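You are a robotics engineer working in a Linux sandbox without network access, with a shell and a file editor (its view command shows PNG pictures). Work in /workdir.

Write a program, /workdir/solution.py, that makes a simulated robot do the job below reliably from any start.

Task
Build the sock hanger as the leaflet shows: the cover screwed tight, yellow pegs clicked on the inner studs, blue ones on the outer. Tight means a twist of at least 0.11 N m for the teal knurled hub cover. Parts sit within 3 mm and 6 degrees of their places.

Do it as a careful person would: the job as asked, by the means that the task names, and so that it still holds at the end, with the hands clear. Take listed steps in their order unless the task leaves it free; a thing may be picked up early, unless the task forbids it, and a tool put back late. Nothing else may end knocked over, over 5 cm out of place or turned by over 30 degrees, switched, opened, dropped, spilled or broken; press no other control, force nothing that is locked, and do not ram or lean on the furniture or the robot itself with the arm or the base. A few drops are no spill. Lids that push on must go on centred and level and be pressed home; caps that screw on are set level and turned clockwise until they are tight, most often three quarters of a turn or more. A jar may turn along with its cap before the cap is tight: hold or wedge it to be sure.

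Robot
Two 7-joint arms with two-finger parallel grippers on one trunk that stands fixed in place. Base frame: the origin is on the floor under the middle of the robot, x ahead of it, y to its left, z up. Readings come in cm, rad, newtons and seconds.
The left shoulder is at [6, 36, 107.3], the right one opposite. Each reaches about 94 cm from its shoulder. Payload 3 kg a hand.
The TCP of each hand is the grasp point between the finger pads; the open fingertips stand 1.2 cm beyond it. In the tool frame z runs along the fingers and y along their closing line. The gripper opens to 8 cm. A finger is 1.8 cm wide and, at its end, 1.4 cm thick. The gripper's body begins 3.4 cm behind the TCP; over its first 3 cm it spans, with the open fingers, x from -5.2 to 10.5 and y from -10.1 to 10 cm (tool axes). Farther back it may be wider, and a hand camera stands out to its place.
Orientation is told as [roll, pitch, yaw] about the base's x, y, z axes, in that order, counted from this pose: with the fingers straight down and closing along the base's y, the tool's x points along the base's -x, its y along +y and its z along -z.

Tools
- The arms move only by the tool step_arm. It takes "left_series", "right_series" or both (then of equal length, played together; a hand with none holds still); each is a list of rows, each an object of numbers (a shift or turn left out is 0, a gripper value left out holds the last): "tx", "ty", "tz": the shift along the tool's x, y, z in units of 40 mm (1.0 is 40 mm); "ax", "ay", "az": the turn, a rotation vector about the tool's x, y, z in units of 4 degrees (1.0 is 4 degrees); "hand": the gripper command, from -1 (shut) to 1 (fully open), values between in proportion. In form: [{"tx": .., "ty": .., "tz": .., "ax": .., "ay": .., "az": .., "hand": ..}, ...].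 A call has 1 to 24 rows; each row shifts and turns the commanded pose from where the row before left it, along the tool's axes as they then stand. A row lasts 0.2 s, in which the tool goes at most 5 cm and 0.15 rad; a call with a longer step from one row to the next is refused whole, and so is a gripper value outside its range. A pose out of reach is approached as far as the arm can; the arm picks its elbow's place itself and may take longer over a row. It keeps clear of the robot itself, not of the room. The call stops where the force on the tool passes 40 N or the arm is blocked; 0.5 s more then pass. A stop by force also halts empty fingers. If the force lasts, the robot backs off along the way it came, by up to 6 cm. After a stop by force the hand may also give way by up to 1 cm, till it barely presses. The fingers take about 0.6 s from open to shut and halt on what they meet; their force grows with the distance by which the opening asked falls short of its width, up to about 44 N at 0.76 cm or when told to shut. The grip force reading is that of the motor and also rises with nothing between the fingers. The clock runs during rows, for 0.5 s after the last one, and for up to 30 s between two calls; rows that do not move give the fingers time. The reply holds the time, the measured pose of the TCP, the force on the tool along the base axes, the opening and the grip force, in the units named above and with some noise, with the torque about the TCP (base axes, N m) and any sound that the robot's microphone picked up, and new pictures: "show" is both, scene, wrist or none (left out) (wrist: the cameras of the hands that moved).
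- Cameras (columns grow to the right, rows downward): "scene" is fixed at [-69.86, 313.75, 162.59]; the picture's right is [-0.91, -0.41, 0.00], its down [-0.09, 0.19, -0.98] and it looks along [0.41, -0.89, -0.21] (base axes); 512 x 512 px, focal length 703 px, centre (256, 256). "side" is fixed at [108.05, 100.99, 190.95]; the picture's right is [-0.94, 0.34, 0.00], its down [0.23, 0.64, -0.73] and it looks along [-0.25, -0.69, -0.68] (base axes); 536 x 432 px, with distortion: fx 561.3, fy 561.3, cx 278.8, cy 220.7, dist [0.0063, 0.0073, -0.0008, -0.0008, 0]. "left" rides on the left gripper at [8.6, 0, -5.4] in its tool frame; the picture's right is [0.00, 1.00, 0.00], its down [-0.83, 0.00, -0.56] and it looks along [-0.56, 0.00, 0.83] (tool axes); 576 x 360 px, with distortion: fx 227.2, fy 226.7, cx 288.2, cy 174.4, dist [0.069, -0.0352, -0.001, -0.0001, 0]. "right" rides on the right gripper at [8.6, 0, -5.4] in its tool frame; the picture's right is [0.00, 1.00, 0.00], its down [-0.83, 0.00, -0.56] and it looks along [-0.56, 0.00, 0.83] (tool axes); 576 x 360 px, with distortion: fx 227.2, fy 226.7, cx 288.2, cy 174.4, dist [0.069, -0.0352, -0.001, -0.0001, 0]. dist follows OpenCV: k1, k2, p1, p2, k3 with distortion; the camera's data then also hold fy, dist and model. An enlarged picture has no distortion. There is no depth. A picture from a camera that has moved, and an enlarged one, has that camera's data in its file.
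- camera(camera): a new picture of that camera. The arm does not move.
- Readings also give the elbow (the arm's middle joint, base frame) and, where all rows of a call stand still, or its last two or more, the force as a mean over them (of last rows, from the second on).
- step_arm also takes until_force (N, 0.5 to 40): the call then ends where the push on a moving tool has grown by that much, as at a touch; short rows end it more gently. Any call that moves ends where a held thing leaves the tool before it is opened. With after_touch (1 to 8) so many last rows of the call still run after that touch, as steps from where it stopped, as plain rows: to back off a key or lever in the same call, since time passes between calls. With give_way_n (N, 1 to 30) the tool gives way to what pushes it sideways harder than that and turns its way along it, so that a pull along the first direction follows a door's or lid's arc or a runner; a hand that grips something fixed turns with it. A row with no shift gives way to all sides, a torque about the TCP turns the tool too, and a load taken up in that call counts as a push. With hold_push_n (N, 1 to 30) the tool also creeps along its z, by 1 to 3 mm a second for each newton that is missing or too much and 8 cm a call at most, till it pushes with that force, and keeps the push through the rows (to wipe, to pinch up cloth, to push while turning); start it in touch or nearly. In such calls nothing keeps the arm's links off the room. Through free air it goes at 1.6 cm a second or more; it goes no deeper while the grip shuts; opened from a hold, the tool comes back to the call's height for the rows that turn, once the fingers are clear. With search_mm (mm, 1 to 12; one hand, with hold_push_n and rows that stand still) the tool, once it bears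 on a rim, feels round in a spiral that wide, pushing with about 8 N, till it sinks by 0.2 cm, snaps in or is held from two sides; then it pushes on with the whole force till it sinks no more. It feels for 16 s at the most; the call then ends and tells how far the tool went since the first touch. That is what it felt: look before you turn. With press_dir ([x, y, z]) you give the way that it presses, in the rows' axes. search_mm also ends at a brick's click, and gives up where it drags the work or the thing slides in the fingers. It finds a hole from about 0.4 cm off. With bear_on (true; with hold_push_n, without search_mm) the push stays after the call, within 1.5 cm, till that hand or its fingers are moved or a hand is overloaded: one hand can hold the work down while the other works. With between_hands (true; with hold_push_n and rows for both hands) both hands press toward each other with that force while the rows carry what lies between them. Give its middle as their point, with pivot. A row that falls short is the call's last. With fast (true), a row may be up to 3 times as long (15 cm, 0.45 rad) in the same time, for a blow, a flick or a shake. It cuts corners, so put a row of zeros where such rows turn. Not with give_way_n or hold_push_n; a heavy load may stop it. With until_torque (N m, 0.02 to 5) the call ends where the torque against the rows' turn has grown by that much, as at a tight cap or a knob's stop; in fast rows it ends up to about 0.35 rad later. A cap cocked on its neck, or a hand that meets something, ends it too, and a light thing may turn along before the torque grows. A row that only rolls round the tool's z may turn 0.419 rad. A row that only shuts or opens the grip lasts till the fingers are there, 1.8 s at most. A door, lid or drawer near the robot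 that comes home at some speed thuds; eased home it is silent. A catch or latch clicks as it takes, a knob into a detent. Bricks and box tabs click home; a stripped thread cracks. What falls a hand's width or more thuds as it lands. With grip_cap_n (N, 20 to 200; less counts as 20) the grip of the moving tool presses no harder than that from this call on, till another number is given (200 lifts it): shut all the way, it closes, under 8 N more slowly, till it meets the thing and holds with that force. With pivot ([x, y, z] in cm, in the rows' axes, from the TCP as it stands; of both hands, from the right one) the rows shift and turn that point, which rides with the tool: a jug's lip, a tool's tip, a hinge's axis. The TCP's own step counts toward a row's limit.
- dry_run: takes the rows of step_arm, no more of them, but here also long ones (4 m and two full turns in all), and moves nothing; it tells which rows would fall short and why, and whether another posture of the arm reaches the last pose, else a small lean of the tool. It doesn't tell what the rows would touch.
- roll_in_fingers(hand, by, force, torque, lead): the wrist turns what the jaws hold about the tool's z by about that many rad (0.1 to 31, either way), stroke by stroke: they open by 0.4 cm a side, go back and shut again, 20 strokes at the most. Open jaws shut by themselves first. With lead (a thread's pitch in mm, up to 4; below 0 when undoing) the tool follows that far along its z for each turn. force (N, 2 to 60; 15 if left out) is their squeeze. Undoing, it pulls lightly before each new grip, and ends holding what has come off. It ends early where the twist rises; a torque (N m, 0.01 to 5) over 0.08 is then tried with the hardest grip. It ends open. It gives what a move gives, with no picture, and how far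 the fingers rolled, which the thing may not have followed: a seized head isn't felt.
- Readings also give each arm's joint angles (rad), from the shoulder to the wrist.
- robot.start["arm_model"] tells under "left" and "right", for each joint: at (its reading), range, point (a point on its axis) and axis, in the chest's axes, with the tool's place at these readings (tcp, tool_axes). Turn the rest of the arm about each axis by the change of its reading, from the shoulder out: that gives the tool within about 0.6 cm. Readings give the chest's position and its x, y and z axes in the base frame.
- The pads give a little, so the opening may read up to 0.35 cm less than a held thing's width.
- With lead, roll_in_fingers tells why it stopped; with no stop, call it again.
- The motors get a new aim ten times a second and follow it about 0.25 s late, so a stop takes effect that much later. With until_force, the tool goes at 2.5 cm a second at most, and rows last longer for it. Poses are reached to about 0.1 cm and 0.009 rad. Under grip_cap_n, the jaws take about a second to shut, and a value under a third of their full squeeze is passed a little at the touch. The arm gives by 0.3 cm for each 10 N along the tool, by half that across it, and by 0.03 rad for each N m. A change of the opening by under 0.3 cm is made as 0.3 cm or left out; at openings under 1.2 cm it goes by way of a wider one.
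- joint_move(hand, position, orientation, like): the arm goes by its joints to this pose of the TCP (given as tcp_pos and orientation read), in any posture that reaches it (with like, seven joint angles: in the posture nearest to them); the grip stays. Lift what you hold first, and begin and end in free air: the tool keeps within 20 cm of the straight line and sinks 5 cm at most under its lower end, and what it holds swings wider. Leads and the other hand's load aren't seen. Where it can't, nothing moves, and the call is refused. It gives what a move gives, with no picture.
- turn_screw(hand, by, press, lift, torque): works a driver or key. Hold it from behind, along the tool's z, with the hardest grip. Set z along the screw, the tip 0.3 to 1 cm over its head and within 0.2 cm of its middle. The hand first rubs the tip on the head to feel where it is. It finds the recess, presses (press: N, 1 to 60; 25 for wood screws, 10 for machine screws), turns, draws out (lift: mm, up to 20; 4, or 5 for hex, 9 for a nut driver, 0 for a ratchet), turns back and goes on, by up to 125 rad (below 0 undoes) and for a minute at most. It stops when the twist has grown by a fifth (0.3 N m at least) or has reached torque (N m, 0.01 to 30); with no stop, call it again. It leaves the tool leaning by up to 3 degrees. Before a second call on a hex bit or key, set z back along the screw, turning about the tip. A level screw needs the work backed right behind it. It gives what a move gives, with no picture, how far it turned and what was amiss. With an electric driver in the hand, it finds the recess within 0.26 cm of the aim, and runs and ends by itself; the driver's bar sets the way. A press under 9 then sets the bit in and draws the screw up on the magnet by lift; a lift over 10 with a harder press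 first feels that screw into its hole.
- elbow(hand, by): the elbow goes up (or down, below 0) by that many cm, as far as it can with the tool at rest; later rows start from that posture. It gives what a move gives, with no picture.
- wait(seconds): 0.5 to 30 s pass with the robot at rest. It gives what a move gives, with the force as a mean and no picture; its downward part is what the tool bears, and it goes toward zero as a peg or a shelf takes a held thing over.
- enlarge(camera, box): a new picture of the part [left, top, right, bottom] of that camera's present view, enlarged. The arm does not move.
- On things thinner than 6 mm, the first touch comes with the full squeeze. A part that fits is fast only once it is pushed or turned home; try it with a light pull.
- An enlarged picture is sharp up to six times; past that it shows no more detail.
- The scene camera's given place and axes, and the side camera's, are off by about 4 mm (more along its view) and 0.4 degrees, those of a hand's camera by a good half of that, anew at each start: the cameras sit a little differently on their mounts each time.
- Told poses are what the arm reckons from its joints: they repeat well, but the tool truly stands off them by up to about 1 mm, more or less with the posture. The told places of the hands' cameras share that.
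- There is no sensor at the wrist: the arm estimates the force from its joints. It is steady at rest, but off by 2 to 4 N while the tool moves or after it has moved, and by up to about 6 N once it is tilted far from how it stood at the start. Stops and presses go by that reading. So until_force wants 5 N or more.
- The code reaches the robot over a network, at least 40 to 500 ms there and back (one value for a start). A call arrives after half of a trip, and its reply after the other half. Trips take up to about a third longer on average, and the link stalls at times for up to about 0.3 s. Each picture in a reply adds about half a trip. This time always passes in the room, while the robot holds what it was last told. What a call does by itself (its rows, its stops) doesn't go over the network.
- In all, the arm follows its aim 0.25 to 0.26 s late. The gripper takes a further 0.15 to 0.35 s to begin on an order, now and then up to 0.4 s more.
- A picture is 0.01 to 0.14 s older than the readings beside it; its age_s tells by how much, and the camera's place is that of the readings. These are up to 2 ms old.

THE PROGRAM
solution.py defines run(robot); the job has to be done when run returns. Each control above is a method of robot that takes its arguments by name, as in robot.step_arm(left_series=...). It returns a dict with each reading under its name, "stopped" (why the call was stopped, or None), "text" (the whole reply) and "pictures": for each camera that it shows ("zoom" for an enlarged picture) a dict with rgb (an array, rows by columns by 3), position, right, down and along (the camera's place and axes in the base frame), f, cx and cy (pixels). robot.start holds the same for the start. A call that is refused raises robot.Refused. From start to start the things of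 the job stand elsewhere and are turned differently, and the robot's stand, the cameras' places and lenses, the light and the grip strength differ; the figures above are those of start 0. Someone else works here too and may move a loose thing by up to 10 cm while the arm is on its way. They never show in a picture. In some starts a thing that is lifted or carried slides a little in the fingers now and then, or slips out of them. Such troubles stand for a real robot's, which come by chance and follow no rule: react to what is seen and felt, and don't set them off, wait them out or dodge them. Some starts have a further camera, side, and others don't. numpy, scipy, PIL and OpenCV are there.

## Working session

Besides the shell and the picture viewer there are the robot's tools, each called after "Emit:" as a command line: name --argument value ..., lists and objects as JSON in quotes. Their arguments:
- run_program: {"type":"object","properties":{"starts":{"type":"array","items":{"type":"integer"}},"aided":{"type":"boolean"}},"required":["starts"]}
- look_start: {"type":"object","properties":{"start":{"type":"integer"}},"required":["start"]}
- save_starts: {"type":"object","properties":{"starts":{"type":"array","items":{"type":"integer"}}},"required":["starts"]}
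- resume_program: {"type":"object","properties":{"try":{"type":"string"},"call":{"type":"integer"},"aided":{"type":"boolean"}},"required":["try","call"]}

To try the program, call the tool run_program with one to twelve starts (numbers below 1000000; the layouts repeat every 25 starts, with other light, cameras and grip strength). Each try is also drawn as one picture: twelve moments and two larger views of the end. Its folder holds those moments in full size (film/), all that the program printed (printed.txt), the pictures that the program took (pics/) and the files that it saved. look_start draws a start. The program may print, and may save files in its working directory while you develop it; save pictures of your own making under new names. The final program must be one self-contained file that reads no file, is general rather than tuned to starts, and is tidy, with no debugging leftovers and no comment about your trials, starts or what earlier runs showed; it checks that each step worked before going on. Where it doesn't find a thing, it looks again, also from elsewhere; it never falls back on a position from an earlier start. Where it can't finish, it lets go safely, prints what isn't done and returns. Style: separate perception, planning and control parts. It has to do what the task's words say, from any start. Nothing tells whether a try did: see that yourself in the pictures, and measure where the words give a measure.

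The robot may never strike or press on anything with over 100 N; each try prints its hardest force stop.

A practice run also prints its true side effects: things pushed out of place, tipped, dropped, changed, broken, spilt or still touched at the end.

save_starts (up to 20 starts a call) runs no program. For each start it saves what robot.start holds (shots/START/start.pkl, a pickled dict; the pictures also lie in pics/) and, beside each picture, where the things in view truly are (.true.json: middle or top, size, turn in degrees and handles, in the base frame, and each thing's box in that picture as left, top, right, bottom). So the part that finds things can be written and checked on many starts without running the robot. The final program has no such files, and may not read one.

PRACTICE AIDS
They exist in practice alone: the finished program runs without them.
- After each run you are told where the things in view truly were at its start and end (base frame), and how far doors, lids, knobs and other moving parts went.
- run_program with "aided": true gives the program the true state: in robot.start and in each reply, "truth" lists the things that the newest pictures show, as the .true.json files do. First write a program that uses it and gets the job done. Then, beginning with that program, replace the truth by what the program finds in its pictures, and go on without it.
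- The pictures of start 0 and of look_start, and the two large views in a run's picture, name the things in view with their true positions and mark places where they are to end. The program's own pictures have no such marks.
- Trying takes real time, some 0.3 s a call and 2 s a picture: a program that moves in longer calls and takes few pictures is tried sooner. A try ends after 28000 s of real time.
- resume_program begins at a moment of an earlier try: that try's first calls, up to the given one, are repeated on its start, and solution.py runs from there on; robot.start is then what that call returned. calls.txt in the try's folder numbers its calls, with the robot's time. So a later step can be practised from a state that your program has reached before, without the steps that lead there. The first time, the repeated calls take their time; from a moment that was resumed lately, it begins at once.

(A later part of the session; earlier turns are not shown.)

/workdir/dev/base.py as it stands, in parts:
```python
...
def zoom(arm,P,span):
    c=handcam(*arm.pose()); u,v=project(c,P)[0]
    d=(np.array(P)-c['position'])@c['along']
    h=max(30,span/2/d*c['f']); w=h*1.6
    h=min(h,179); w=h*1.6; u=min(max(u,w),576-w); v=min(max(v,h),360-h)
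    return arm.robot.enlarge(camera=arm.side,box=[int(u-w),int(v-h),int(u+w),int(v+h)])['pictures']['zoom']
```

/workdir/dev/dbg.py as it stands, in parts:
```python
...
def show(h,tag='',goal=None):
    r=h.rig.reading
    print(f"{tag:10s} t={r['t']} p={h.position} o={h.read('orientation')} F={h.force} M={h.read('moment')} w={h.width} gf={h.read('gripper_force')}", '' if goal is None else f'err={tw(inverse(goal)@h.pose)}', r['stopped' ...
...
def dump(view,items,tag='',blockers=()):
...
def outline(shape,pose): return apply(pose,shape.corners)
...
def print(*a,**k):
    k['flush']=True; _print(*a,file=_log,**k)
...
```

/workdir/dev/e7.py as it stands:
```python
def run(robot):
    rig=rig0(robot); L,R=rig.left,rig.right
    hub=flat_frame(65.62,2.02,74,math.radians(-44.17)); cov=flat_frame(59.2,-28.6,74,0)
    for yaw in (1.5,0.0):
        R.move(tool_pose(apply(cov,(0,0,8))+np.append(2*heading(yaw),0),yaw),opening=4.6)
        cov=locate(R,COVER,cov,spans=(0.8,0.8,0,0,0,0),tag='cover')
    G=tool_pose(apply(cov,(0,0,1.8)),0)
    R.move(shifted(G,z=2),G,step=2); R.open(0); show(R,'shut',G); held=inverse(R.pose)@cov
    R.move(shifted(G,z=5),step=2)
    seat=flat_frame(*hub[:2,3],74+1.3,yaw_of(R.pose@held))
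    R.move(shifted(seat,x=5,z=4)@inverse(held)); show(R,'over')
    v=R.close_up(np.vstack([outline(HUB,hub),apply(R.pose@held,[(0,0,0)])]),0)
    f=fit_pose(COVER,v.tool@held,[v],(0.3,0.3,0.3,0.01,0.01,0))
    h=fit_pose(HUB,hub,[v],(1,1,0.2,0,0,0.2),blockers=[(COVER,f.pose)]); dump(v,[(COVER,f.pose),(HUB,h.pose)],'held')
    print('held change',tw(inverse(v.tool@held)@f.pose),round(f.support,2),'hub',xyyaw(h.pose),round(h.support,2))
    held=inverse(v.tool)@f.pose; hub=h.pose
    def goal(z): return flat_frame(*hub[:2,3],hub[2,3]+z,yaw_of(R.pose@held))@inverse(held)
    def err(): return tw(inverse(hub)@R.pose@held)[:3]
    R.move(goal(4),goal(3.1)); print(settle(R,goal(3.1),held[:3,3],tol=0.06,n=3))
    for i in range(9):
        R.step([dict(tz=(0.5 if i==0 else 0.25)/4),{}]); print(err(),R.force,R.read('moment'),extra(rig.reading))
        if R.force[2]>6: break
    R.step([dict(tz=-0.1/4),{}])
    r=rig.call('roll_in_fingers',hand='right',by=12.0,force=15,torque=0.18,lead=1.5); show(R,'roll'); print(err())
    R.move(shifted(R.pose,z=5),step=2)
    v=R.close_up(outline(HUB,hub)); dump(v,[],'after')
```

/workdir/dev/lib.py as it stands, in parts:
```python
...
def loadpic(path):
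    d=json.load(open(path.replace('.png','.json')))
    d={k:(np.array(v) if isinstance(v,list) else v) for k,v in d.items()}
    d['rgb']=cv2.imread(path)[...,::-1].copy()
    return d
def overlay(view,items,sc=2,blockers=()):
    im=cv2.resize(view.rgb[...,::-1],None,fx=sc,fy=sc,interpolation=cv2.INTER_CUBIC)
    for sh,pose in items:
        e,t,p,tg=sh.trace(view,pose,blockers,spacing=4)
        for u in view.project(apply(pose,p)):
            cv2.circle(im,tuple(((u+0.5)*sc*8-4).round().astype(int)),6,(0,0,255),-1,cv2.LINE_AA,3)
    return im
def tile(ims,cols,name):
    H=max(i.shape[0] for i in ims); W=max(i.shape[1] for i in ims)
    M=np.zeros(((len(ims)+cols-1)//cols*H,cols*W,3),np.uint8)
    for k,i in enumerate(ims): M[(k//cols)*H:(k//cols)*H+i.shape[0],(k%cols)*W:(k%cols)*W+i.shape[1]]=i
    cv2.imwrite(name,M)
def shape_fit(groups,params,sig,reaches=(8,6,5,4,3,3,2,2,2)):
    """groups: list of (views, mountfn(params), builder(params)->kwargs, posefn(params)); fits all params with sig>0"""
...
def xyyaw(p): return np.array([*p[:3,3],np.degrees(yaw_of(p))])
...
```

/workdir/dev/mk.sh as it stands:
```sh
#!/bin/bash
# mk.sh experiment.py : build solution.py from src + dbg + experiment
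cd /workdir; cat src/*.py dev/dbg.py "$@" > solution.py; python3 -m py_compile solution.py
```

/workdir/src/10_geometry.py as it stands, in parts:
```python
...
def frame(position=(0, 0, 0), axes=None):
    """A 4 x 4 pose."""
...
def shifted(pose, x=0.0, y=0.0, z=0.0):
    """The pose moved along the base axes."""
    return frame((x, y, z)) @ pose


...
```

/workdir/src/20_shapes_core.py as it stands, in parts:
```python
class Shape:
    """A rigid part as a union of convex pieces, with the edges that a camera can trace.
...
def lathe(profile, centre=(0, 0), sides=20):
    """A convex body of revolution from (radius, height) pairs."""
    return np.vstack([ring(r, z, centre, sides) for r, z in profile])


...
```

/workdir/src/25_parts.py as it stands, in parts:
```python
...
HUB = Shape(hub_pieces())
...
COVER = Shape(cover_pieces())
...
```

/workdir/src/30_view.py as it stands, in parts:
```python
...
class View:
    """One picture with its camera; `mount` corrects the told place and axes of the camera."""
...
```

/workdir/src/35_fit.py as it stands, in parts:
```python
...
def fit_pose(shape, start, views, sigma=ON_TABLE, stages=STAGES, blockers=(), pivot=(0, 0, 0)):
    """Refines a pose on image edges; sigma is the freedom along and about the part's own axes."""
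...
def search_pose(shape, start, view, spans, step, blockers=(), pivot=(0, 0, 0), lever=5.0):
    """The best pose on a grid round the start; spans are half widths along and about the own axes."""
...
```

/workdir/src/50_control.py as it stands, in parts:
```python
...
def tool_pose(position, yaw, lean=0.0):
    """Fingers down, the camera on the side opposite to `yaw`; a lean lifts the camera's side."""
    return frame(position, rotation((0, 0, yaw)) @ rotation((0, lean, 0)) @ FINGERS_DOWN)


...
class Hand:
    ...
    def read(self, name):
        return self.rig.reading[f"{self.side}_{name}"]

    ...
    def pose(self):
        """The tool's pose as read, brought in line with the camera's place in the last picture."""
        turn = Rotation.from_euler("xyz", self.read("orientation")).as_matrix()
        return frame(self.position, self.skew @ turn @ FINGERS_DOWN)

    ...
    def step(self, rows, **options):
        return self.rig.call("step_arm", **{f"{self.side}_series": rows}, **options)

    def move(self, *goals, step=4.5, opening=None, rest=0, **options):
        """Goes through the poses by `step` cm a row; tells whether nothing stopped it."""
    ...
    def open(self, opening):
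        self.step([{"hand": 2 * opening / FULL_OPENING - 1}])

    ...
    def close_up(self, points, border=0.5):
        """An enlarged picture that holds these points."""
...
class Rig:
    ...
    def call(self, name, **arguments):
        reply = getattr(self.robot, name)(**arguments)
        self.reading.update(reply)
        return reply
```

View /tmp/m.png

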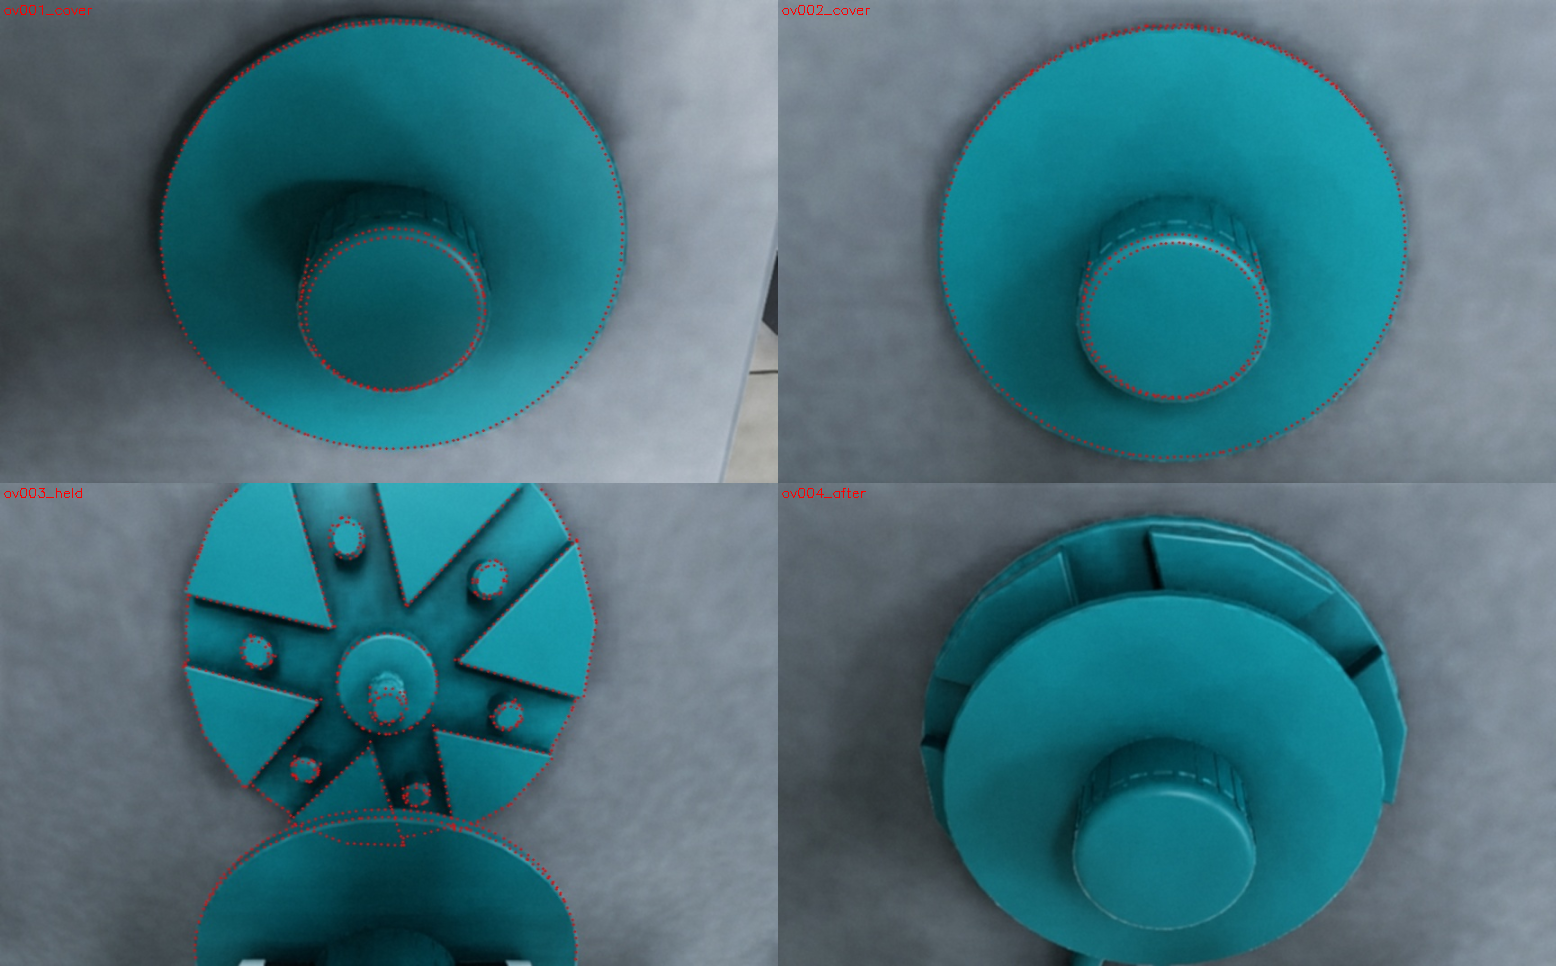

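```bash
cd /workdir
ls runs/013_start0/pics/*.png; cat > /tmp/t7.py <<'E'
exec(open('dev/lib.py').read())
MR=np.array([-0.205,0.238,-0.193,-0.001,-0.0003,0.0002])
fs=sorted(glob.glob('runs/013_start0/pics/*zoom.png'))
vs=[View(loadpic(f),MR) for f in fs]
P=dict(x=59.12,y=-28.57,z=74.0,R=4.2,h=0.22,b=0.0,r=1.57,t=2.05,x2=65.8,y2=2.0,z2=75.75)
def build(p): return dict(solids=[lathe([(p['R'],p['b']),(p['R'],p['h'])],sides=48),lathe([(p['r'],0.1),(p['r'],p['t'])],sides=32)])
shape_fit([(vs[:2],lambda p:MR,build,lambda p:frame((p['x'],p['y'],p['z']))),(vs[3:],lambda p:MR,build,lambda p:frame((p['x2'],p['y2'],p['z2'])))],P,dict(x=1,y=1,R=.2,h=.1,r=.2,t=.2,x2=1,y2=1,z2=1))
print({k:round(v,3) for k,v in P.items()})
sh=Shape(**build(P))
tile([overlay(vs[0],[(sh,frame((P['x'],P['y'],P['z'])))],3)[:600,300:1400],overlay(vs[1],[(sh,frame((P['x'],P['y'],P['z'])))],3)[:600,300:1400]],1,'/tmp/m.png')
E
python3 /tmp/t7.py
python3 - <<'E'
s=open('/workdir/dev/e7.py').read()
i=s.index("    r=rig.call('roll_in")
s=s[:i]+'''    def peek():
        nonlocal hub
        v=R.close_up(outline(HUB,hub),0)
        bl=[(COVER,frame(hub[:3,3])@frame((0,0,err()[2])))]
        p=search_pose(HUB,hub,v,(0,0,0,0,0,0.5),0.1,blockers=bl)
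        f=fit_pose(HUB,p,[v],(1,1,0.05,0,0,0.2),blockers=bl); hub=f.pose; print('   hub',xyyaw(hub),f.support,f.count)
    for stroke in range(4):
        for part in range(4):
            r=R.step([dict(az=2.5)]*5,hold_push_n=15,until_torque=0.2); show(R,'turn'); print('   ',err())
            if r['stopped']: break
        peek()
        if r['stopped']: break
        R.move(R.pose@frame((0,0,-0.45))); show(R,'relax')
        R.open(4.4); R.move(tool_pose(R.position,1.7)); R.open(0); show(R,'regrip')
    R.move(R.pose@frame((0,0,-0.45)))
    R.open(4.4); R.move(shifted(R.pose,z=5),step=2)
    v=R.close_up(outline(HUB,hub)); dump(v,[],'after')
'''
s=s.replace("for yaw in (1.5,0.0)","for yaw in (1.7,)").replace("(0,0,1.8)),0)","(0,0,1.8)),1.7)").replace("x=5,z=4","y=5,z=4")
open('/workdir/dev/e7.py','w').write(s)
E
dev/mk.sh dev/sk1.py dev/e7.py
```

```text
runs/013_start0/pics/049_left.png
runs/013_start0/pics/050_right.png
runs/013_start0/pics/052_zoom.png
runs/013_start0/pics/055_zoom.png
runs/013_start0/pics/061_zoom.png
runs/013_start0/pics/073_zoom.png
med abs 0.4935618191957474 1816
{'x': np.float64(59.13), 'y': np.float64(-28.547), 'z': 74.0, 'R': np.float64(4.191), 'h': np.float64(0.272), 'b': 0.0, 'r': np.float64(1.59), 't': np.float64(1.927), 'x2': np.float64(65.801), 'y2': np.float64(1.98), 'z2': np.float64(75.874)}
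```

Emit:
resume_program --try "006_start0" --call 37

```text
start 0: the program ran to its end; ended at 95 s after 28 calls; force stops 0; side effects: none; picture: runs/014_start0/film.png
truly, at the start (base frame, cm): teal hanger hub middle [77.4, 3.6, 75.3], turned -72.0 degrees; white hanger arm middle [62.2, 22.3, 75.1], turned -91.0 degrees; white hanger arm middle [66.2, 24.1, 75.1], turned -82.0 degrees; white hanger arm middle [71.2, 25.5, 75.1], turned -82.0 degrees; white hanger arm middle [75.8, 24.6, 75.1], turned -97.0 degrees; white hanger arm middle [91.2, 29.2, 75.1], turned -103.0 degrees; white hanger arm middle [84.0, 30.8, 75.1], turned -79.0 degrees; teal knurled hub cover middle [59.2, -28.6, 75.0], turned -84.0 degrees; yellow hanger peg middle [70.8, -27.6, 78.0], turned -62.0 degrees; yellow hanger peg middle [82.7, -38.3, 78.0], turned -62.0 degrees; yellow hanger peg middle [75.5, -36.4, 78.0], turned -62.0 degrees; yellow hanger peg middle [78.0, -29.5, 78.0], turned -62.0 degrees; yellow hanger peg middle [82.8, -26.9, 78.0], turned -62.0 degrees; yellow hanger peg middle [85.2, -31.3, 78.0], turned -62.0 degrees; blue hanger peg middle [73.1, -32.0, 78.0], turned -62.0 degrees; blue hanger peg middle [77.8, -40.9, 78.0], turned -62.0 degrees
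truly, at the end (base frame, cm): teal hanger hub middle [70.3, 1.2, 75.3], turned -103.0 degrees; white hanger arm middle [62.2, 22.3, 75.1], turned -91.0 degrees; white hanger arm middle [66.2, 24.1, 75.1], turned -82.0 degrees; white hanger arm middle [71.2, 25.5, 75.1], turned -82.0 degrees; white hanger arm middle [75.8, 24.6, 75.1], turned -97.0 degrees; white hanger arm middle [91.2, 29.2, 75.1], turned -103.0 degrees; white hanger arm middle [84.0, 30.8, 75.1], turned -79.0 degrees; teal knurled hub cover middle [65.8, 2.2, 76.9], turned 87.0 degrees; yellow hanger peg middle [70.8, -27.6, 78.0], turned -62.0 degrees; yellow hanger peg middle [82.7, -38.3, 78.0], turned -62.0 degrees; yellow hanger peg middle [75.5, -36.4, 78.0], turned -62.0 degrees; yellow hanger peg middle [78.0, -29.5, 78.0], turned -62.0 degrees; yellow hanger peg middle [82.8, -26.9, 78.0], turned -62.0 degrees; yellow hanger peg middle [85.2, -31.3, 78.0], turned -62.0 degrees; blue hanger peg middle [73.1, -32.0, 78.0], turned -62.0 degrees; blue hanger peg middle [77.8, -40.9, 78.0], turned -62.0 degrees
```

```bash
cd /workdir && d=$(ls -d runs/* | tail -1); cut -c1-330 $d/log.txt
```

```text
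  fit cover [ 59.174 -28.556  74.006  -1.066] 0.68 552
shut       t=69.1 p=[ 59.09  -28.557  75.864] o=[-0.003, 0.002, 1.7] F=[-1.4  1.2  0.3] M=[-0.12, -0.2, 0.14] w=3.11 gf=44.4 err=[-0.01   0.084 -0.058  0.151  0.185 -0.096]  
over       t=72.9 p=[65.53   7.123 81.184] o=[-0.005, 0.003, 1.697] F=[-1.2  1.4  1.1] M=[-0.22, -0.24, 0.05] w=3.11 gf=43.7   
held change [-0.074 -0.144  0.154 -0.051  0.034 -0.   ] 0.81 hub [ 65.606   2.009  74.039 -44.142] 0.85
[[0.06, -0.03, 0.06], [0.06, -0.02, 0.05], [-0.0, -0.06, 0.02]]
[-0.069  0.013  2.607] [-0.9  0.6  1.8] [-0.12, -0.09, 0.12] 
[-0.034  0.005  2.357] [-0.9  0.9  2.6] [-0.19, -0.14, 0.18] 
[-0.022 -0.012  2.127] [-0.9  1.4  2.1] [-0.31, -0.13, 0.15] 
[-0.015  0.045  2.077] [-1.4  1.2  5.4] [-0.18, -0.18, 0.25] 
[-0.008  0.152  2.056] [-2.4  0.3  9.4] [-0.16, -0.07, 0.17] 
turn       t=85.5 p=[65.731  2.27  77.77 ] o=[-0.003, -0.002, 0.827] F=[-0.3  0.2 12.9] M=[-0.21, -0.18, 0.11] w=3.11 gf=44.0   
    [-0.097  0.15   2.025]
turn       t=87.3 p=[65.741  2.26  77.75 ] o=[-0.003, -0.009, -0.044] F=[-0.5 -0.9 13.5] M=[-0.15, -0.02, 0.15] w=3.11 gf=44.0   
    [-0.173  0.21   2.005]
turn       t=89.1 p=[65.701  2.24  77.74 ] o=[0.004, -0.009, -0.918] F=[ 0.9  1.2 14.8] M=[-0.28, 0.09, -0.05] w=3.11 gf=43.5   
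    [-0.207  0.279  1.995]
turn       t=91.2 p=[65.711  2.23  77.73 ] o=[0.001, 0.005, -1.604] F=[-0.7  1.   3. ] M=[-0.27, -0.1, 0.09] w=3.11 gf=44.3  stopped in row 5 (right hand): the torque grew by the amount asked; the commanded pose is now the measured one stopped in row 5 (right hand): the torque grew by the amount asked; the commanded pose is now 
    [-0.162  0.358  1.988]
   hub [ 65.846   2.166  74.045 -41.815] 0.7984074354171753 437
```

View /tmp/m.png

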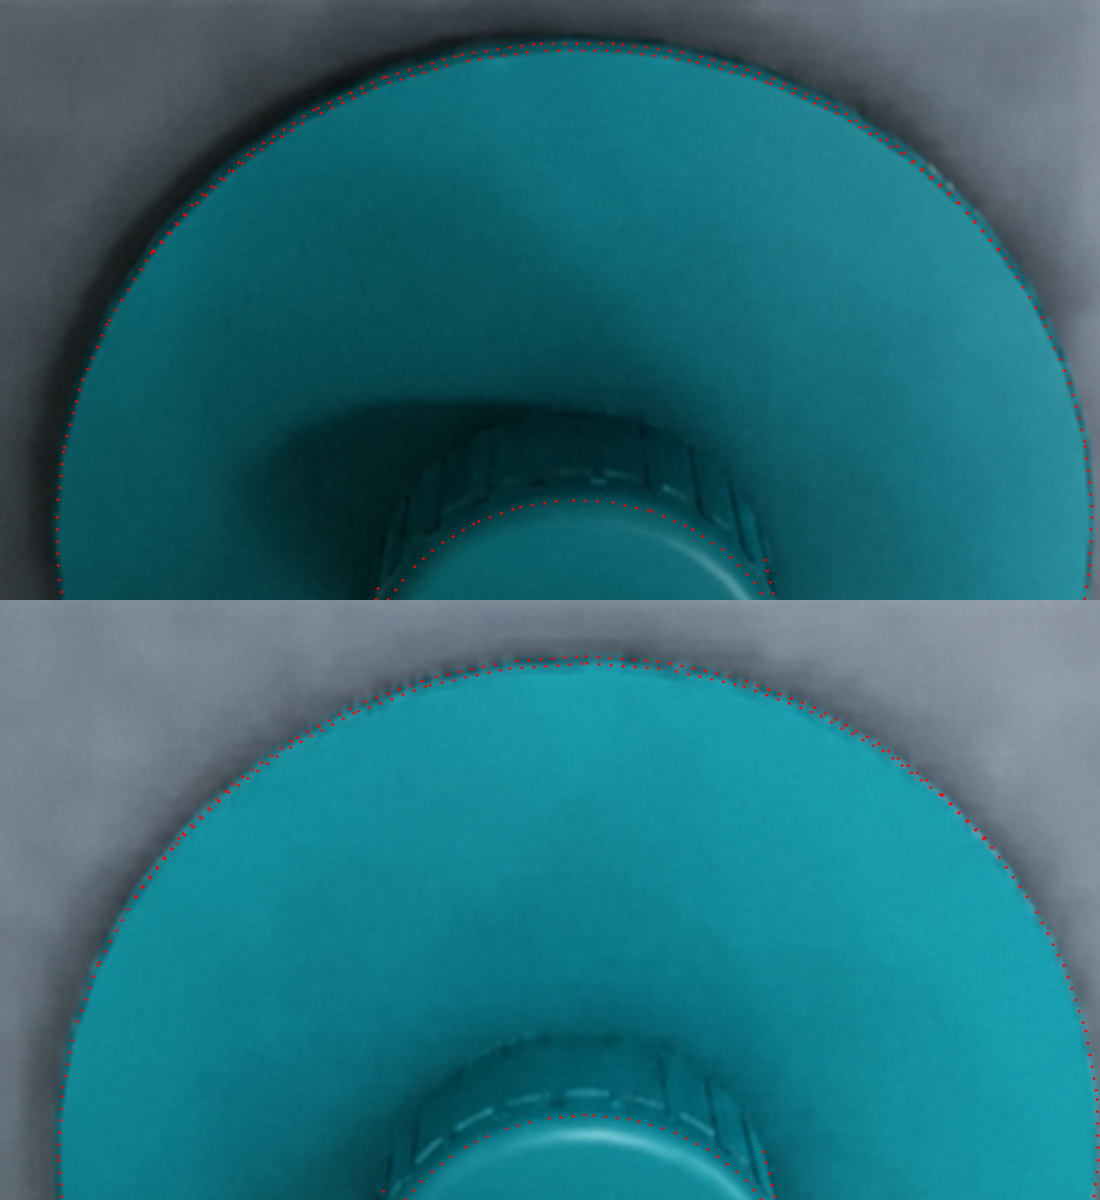

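```bash
cd /workdir; ls; wc -l src/*.py dev/*.py
```

```text
__pycache__
dev
m0.png
m1.png
m2.png
pics
runs
shots
solution.py
src
start0
   13 src/00_head.py
   73 src/10_geometry.py
   99 src/20_shapes_core.py
   67 src/25_parts.py
   83 src/30_view.py
  124 src/35_fit.py
  151 src/40_survey.py
  146 src/50_control.py
   50 dev/base.py
   41 dev/dbg.py
   35 dev/e1.py
   15 dev/e2.py
   34 dev/e3.py
   36 dev/e4.py
   25 dev/e5.py
   12 dev/e6.py
   40 dev/e7.py
   13 dev/geo.py
   59 dev/lib.py
   16 dev/mont.py
   36 dev/sk1.py
 1168 total
```

```bash
cd /workdir; cat src/00_head.py src/10_geometry.py src/20_shapes_core.py src/25_parts.py
```

```text
"""Builds the sock hanger: six arms into the hub, the cover screwed tight, then the pegs.

Units are cm, rad and newtons. Poses are 4 x 4 matrices in the robot's base frame.
"""

import itertools
import math

import cv2
import numpy as np
from scipy.spatial import ConvexHull
from scipy.spatial.transform import Rotation

# ============================================================================
# Geometry
# ============================================================================

UP = np.array([0.0, 0.0, 1.0])


def rotation(vector):
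    return cv2.Rodrigues(np.asarray(vector, float))[0]


def rotvec(matrix):
    return Rotation.from_matrix(matrix).as_rotvec()


def frame(position=(0, 0, 0), axes=None):
    """A 4 x 4 pose."""
    pose = np.eye(4)
    pose[:3, 3] = position
    if axes is not None:
        pose[:3, :3] = axes
    return pose


def flat_frame(x, y, z, yaw):
    return frame((x, y, z), rotation((0, 0, yaw)))


def twist_frame(twist):
    return frame(twist[:3], rotation(twist[3:]))


def inverse(pose):
    return frame(-pose[:3, :3].T @ pose[:3, 3], pose[:3, :3].T)


def apply(pose, points):
    return np.asarray(points, float) @ pose[:3, :3].T + pose[:3, 3]


def shifted(pose, x=0.0, y=0.0, z=0.0):
    """The pose moved along the base axes."""
    return frame((x, y, z)) @ pose


def yaw_of(pose):
    return math.atan2(pose[1, 0], pose[0, 0])


def wrap(angle, period=2 * math.pi):
    return (angle + period / 2) % period - period / 2


def heading(angle):
    return np.array([math.cos(angle), math.sin(angle)])


def gap(a, b):
    """Distance (cm) and angle (rad) between two poses."""
    change = inverse(a) @ b
    return np.linalg.norm(change[:3, 3]), np.linalg.norm(rotvec(change[:3, :3]))


def hull_of(points):
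    """The convex outline of points seen from above."""
    return cv2.convexHull(np.ascontiguousarray(np.asarray(points)[:, :2], np.float32))[:, 0]


def depth_in(outline, point):
    """How far a point lies inside a convex outline (negative outside)."""
    return cv2.pointPolygonTest(outline, (float(point[0]), float(point[1])), True)


class Shape:
    """A rigid part as a union of convex pieces, with the edges that a camera can trace.

    `solids` are traced and hide what lies behind them, `marks` (flat outlines such as the
    mouth of a hole) are only traced, `screens` only hide.
    """

    def __init__(self, solids=(), marks=(), screens=()):
        self.pieces = list(solids) + list(screens)
        self.hulls, corners, ends, normals, owners = [], [], [], [], []
        count = 0
        for points in solids:
            hull = ConvexHull(points)
            for face, beside in enumerate(hull.neighbors):
                for k, other in enumerate(beside):
                    pair = hull.equations[[face, other], :3]
                    if other > face and pair[0] @ pair[1] < 0.9999:
                        ends.append(np.delete(hull.simplices[face], k) + count)
                        normals.append(pair)
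                        owners.append(len(self.hulls))
            self.hulls.append(np.unique(hull.equations.round(6), axis=0))
            corners.append(points)
            count += len(points)
        for points in marks:
            for k in range(len(points)):
                ends.append(np.array([k, (k + 1) % len(points)]) + count)
                normals.append([UP, UP])
                owners.append(-1)
            corners.append(points)
            count += len(points)
        for points in screens:
            self.hulls.append(np.unique(ConvexHull(points).equations.round(6), axis=0))
            corners.append(points)
        self.corners = np.vstack(corners)
        self.ends, self.normals, self.owners = np.array(ends), np.array(normals), np.array(owners)
        if ends:
            self.sharp = ((self.normals[:, 0] * self.normals[:, 1]).sum(1) < 0.8) | (self.owners < 0)

    def hides(self, points, eye, margin=-0.004):
        """Which points (own frame) are hidden from the eye by this shape."""
        hidden = np.zeros(len(points), bool)
        for planes in self.hulls:
            start = points @ planes[:, :3].T + planes[:, 3] - margin
            slope = (planes[:, :3] @ eye + planes[:, 3] - margin) - start
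            with np.errstate(divide="ignore", invalid="ignore"):
                cross = -start / slope
            enter = np.where(slope < 0, cross, 0.0).max(1)
            leave = np.where(slope >= 0, cross, 1.0).min(1)
            hidden |= np.maximum(enter, 0.0) < np.minimum(leave, 1.0)
        return hidden

    def trace(self, view, pose, blockers=(), spacing=5.0, everywhere=False):
        """Points on the visible edges: (edge index, fraction along it, own-frame point, tangent)."""
        eye = apply(inverse(pose), view.position)
        a, b = self.corners[self.ends[:, 0]], self.corners[self.ends[:, 1]]
        facing = (self.normals * (eye - a)[:, None]).sum(2) > 0
        edges = np.flatnonzero((facing[:, 0] != facing[:, 1]) | (self.sharp & facing.all(1)))
        length = np.linalg.norm(view.project(apply(pose, a[edges])) - view.project(apply(pose, b[edges])), axis=1)
        total = np.cumsum(np.minimum(length, 2000.0))
        at = np.arange(spacing / 2, total[-1], spacing)
        which = np.searchsorted(total, at)
        part = ((total[which] - at) / np.minimum(length[which], 2000.0))[:, None]
        edges = edges[which]
        points = a[edges] + part * (b[edges] - a[edges])
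        world = apply(pose, points)
        keep = view.covers(world) | everywhere
        edges, part, points, world = edges[keep], part[keep], points[keep], world[keep]
        keep = ~self.hides(points, eye)
        for k, planes in enumerate(self.hulls):
            buried = (points @ planes[:, :3].T + planes[:, 3]).max(1) < 0.005
            keep &= ~buried | (self.owners[edges] == k) | (self.owners[edges] < 0)
        for shape, place in list(blockers) + view.blockers:
            back = inverse(place)
            keep &= ~shape.hides(apply(back, world), apply(back, view.position), margin=0.06)
        tangents = b[edges] - a[edges]
        tangents /= np.linalg.norm(tangents, axis=1, keepdims=True)
        return edges[keep], part[keep], points[keep], tangents[keep]


def box(x0, x1, y0, y1, z0, z1):
    return np.array([(x, y, z) for x in (x0, x1) for y in (y0, y1) for z in (z0, z1)], float)


def ring(radius, z, centre=(0, 0), sides=20):
    a = np.arange(sides) * 2 * math.pi / sides
    radius *= 2 / (1 + math.cos(math.pi / sides))
    return np.stack([centre[0] + radius * np.cos(a), centre[1] + radius * np.sin(a), np.full(sides, z)], 1)


def lathe(profile, centre=(0, 0), sides=20):
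    """A convex body of revolution from (radius, height) pairs."""
    return np.vstack([ring(r, z, centre, sides) for r, z in profile])


def slab(outline, half):
    """An (x, z) outline drawn out to both sides in y."""
    return np.array([(x, y, z) for x, z in outline for y in (-half, half)], float)


# Dimensions of the parts. Each part's origin is at its underside: the hub's and the cover's on
# their axis (the hub's x along the spoke that lies 30 degrees clockwise of the hook), an arm's
# under its hole with x along it, a peg's in its socket with x across its wide side.
SPOKES = 6
HUB_RADIUS, PIN_CIRCLE, POST_TOP, HOOK_TIP = 5.0, 3.1, 2.8, 14.2
ARM_ROOT, ARM_END, ARM_SIDE, STUD_TOP = -0.9, 12.7, 1.4, 2.3
STUDS = {"yellow": 5.7, "blue": 11.5}
COVER_RADIUS, COVER_TOP, KNOB_WIDTH = 4.15, 2.1, 3.0
PEG_TOP, PEG_THICKNESS, PEG_WIDTH = 6.4, 1.2, 1.56
BOARD_HALF, BOARD_TOP = (10.0, 7.5), 0.8
SEATS = [np.array([x, y, BOARD_TOP]) for x in (-7.5, -2.5, 2.5, 7.5) for y in (-5.5, 0.0, 5.5)]
STAR_RADIUS = PIN_CIRCLE + ARM_END


def spoke_frame(index):
    """The place of an arm in the hub's frame."""
    return flat_frame(0, 0, 0, index * 2 * math.pi / SPOKES) @ frame((PIN_CIRCLE, 0, 0))


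def hub_pieces():
    pieces = [lathe([(4.97, 0), (4.97, 0.34)], sides=32), lathe([(1.19, 0.1), (1.19, 1.26)], sides=24),
              lathe([(0.4, 0.5), (0.4, POST_TOP - 0.11), (0.3, POST_TOP - 0.02)], sides=16)]
    wedge = [(x, y, z) for x, y in ((1.72, 0), (4.585, 1.745), (4.945, 0), (4.585, -1.745)) for z in (0.1, 0.89)]
    for k in range(SPOKES):
        pieces.append(apply(spoke_frame(k), lathe([(0.36, 0.1), (0.36, 1.19), (0.28, 1.27)], sides=16)))
        pieces.append(apply(flat_frame(0, 0, 0, (k + 0.5) * math.pi / 3), wedge))
    return pieces


def arm_pieces():
    pieces = [box(ARM_ROOT, 2.11, -0.7, 0.7, 0.4, ARM_SIDE), box(2.11, ARM_END - 0.03, -0.68, 0.68, 0.08, 1.35)]
    return pieces + [lathe([(0.3, 1.0), (0.3, 2.21), (0.22, 2.29)], (x, 0), 16) for x in STUDS.values()]


def cover_pieces():
    return [lathe([(COVER_RADIUS, 0), (COVER_RADIUS, 0.27)], sides=40),
            lathe([(1.52, 0.1), (1.52, COVER_TOP - 0.14), (1.42, COVER_TOP - 0.04)], sides=32)]


def peg_pieces():
    head = [(side * x, z) for side in (1, -1) for x, z in ((0.72, 3.55), (0.78, 4.9), (0.37, PEG_TOP))]
    legs = [[(side * x, z) for x, z in ((0.75, 1.4), (1.02, 1.4), (0.72, 3.55), (0.2, 3.55))] for side in (1, -1)]
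    return [lathe([(0.66, 0), (0.66, 1.15), (0.23, 1.4)], sides=24), lathe([(0.23, 1.39), (0.23, 3.55)], sides=12),
            slab(head, 0.585)] + [slab(leg, 0.585) for leg in legs]


HUB = Shape(hub_pieces())
ARM = Shape(arm_pieces(), marks=[ring(0.4, ARM_SIDE)])
COVER = Shape(cover_pieces())
PEG = Shape(peg_pieces())
BOARD = Shape([box(-BOARD_HALF[0], BOARD_HALF[0], -BOARD_HALF[1], BOARD_HALF[1], 0, BOARD_TOP)])

# The gripper, in its tool frame.
FINGERTIP, FINGER_HALF, FINGER_THICKNESS = 1.2, 0.9, 1.4


def gripper_pieces(opening):
    pieces = [box(-2.3, 2.3, -10.2, 10.2, -10, -3.4), box(-5.2, -2.3, -1.8, 1.8, -8, -3.6)]
    for side in (1, -1):
        inner = opening / 2
        pad = box(-FINGER_HALF, FINGER_HALF, inner, inner + FINGER_THICKNESS, -0.6, FINGERTIP)
        stem = np.vstack([box(-0.95, 0.95, inner + 0.6, inner + 1.45, -0.7, -0.6),
                          box(-1.1, 1.1, inner + 1.0, inner + 2.65, -3.4, -2.2)])
        pieces += [pad * (1, side, 1), stem * (1, side, 1)]
    return pieces
```

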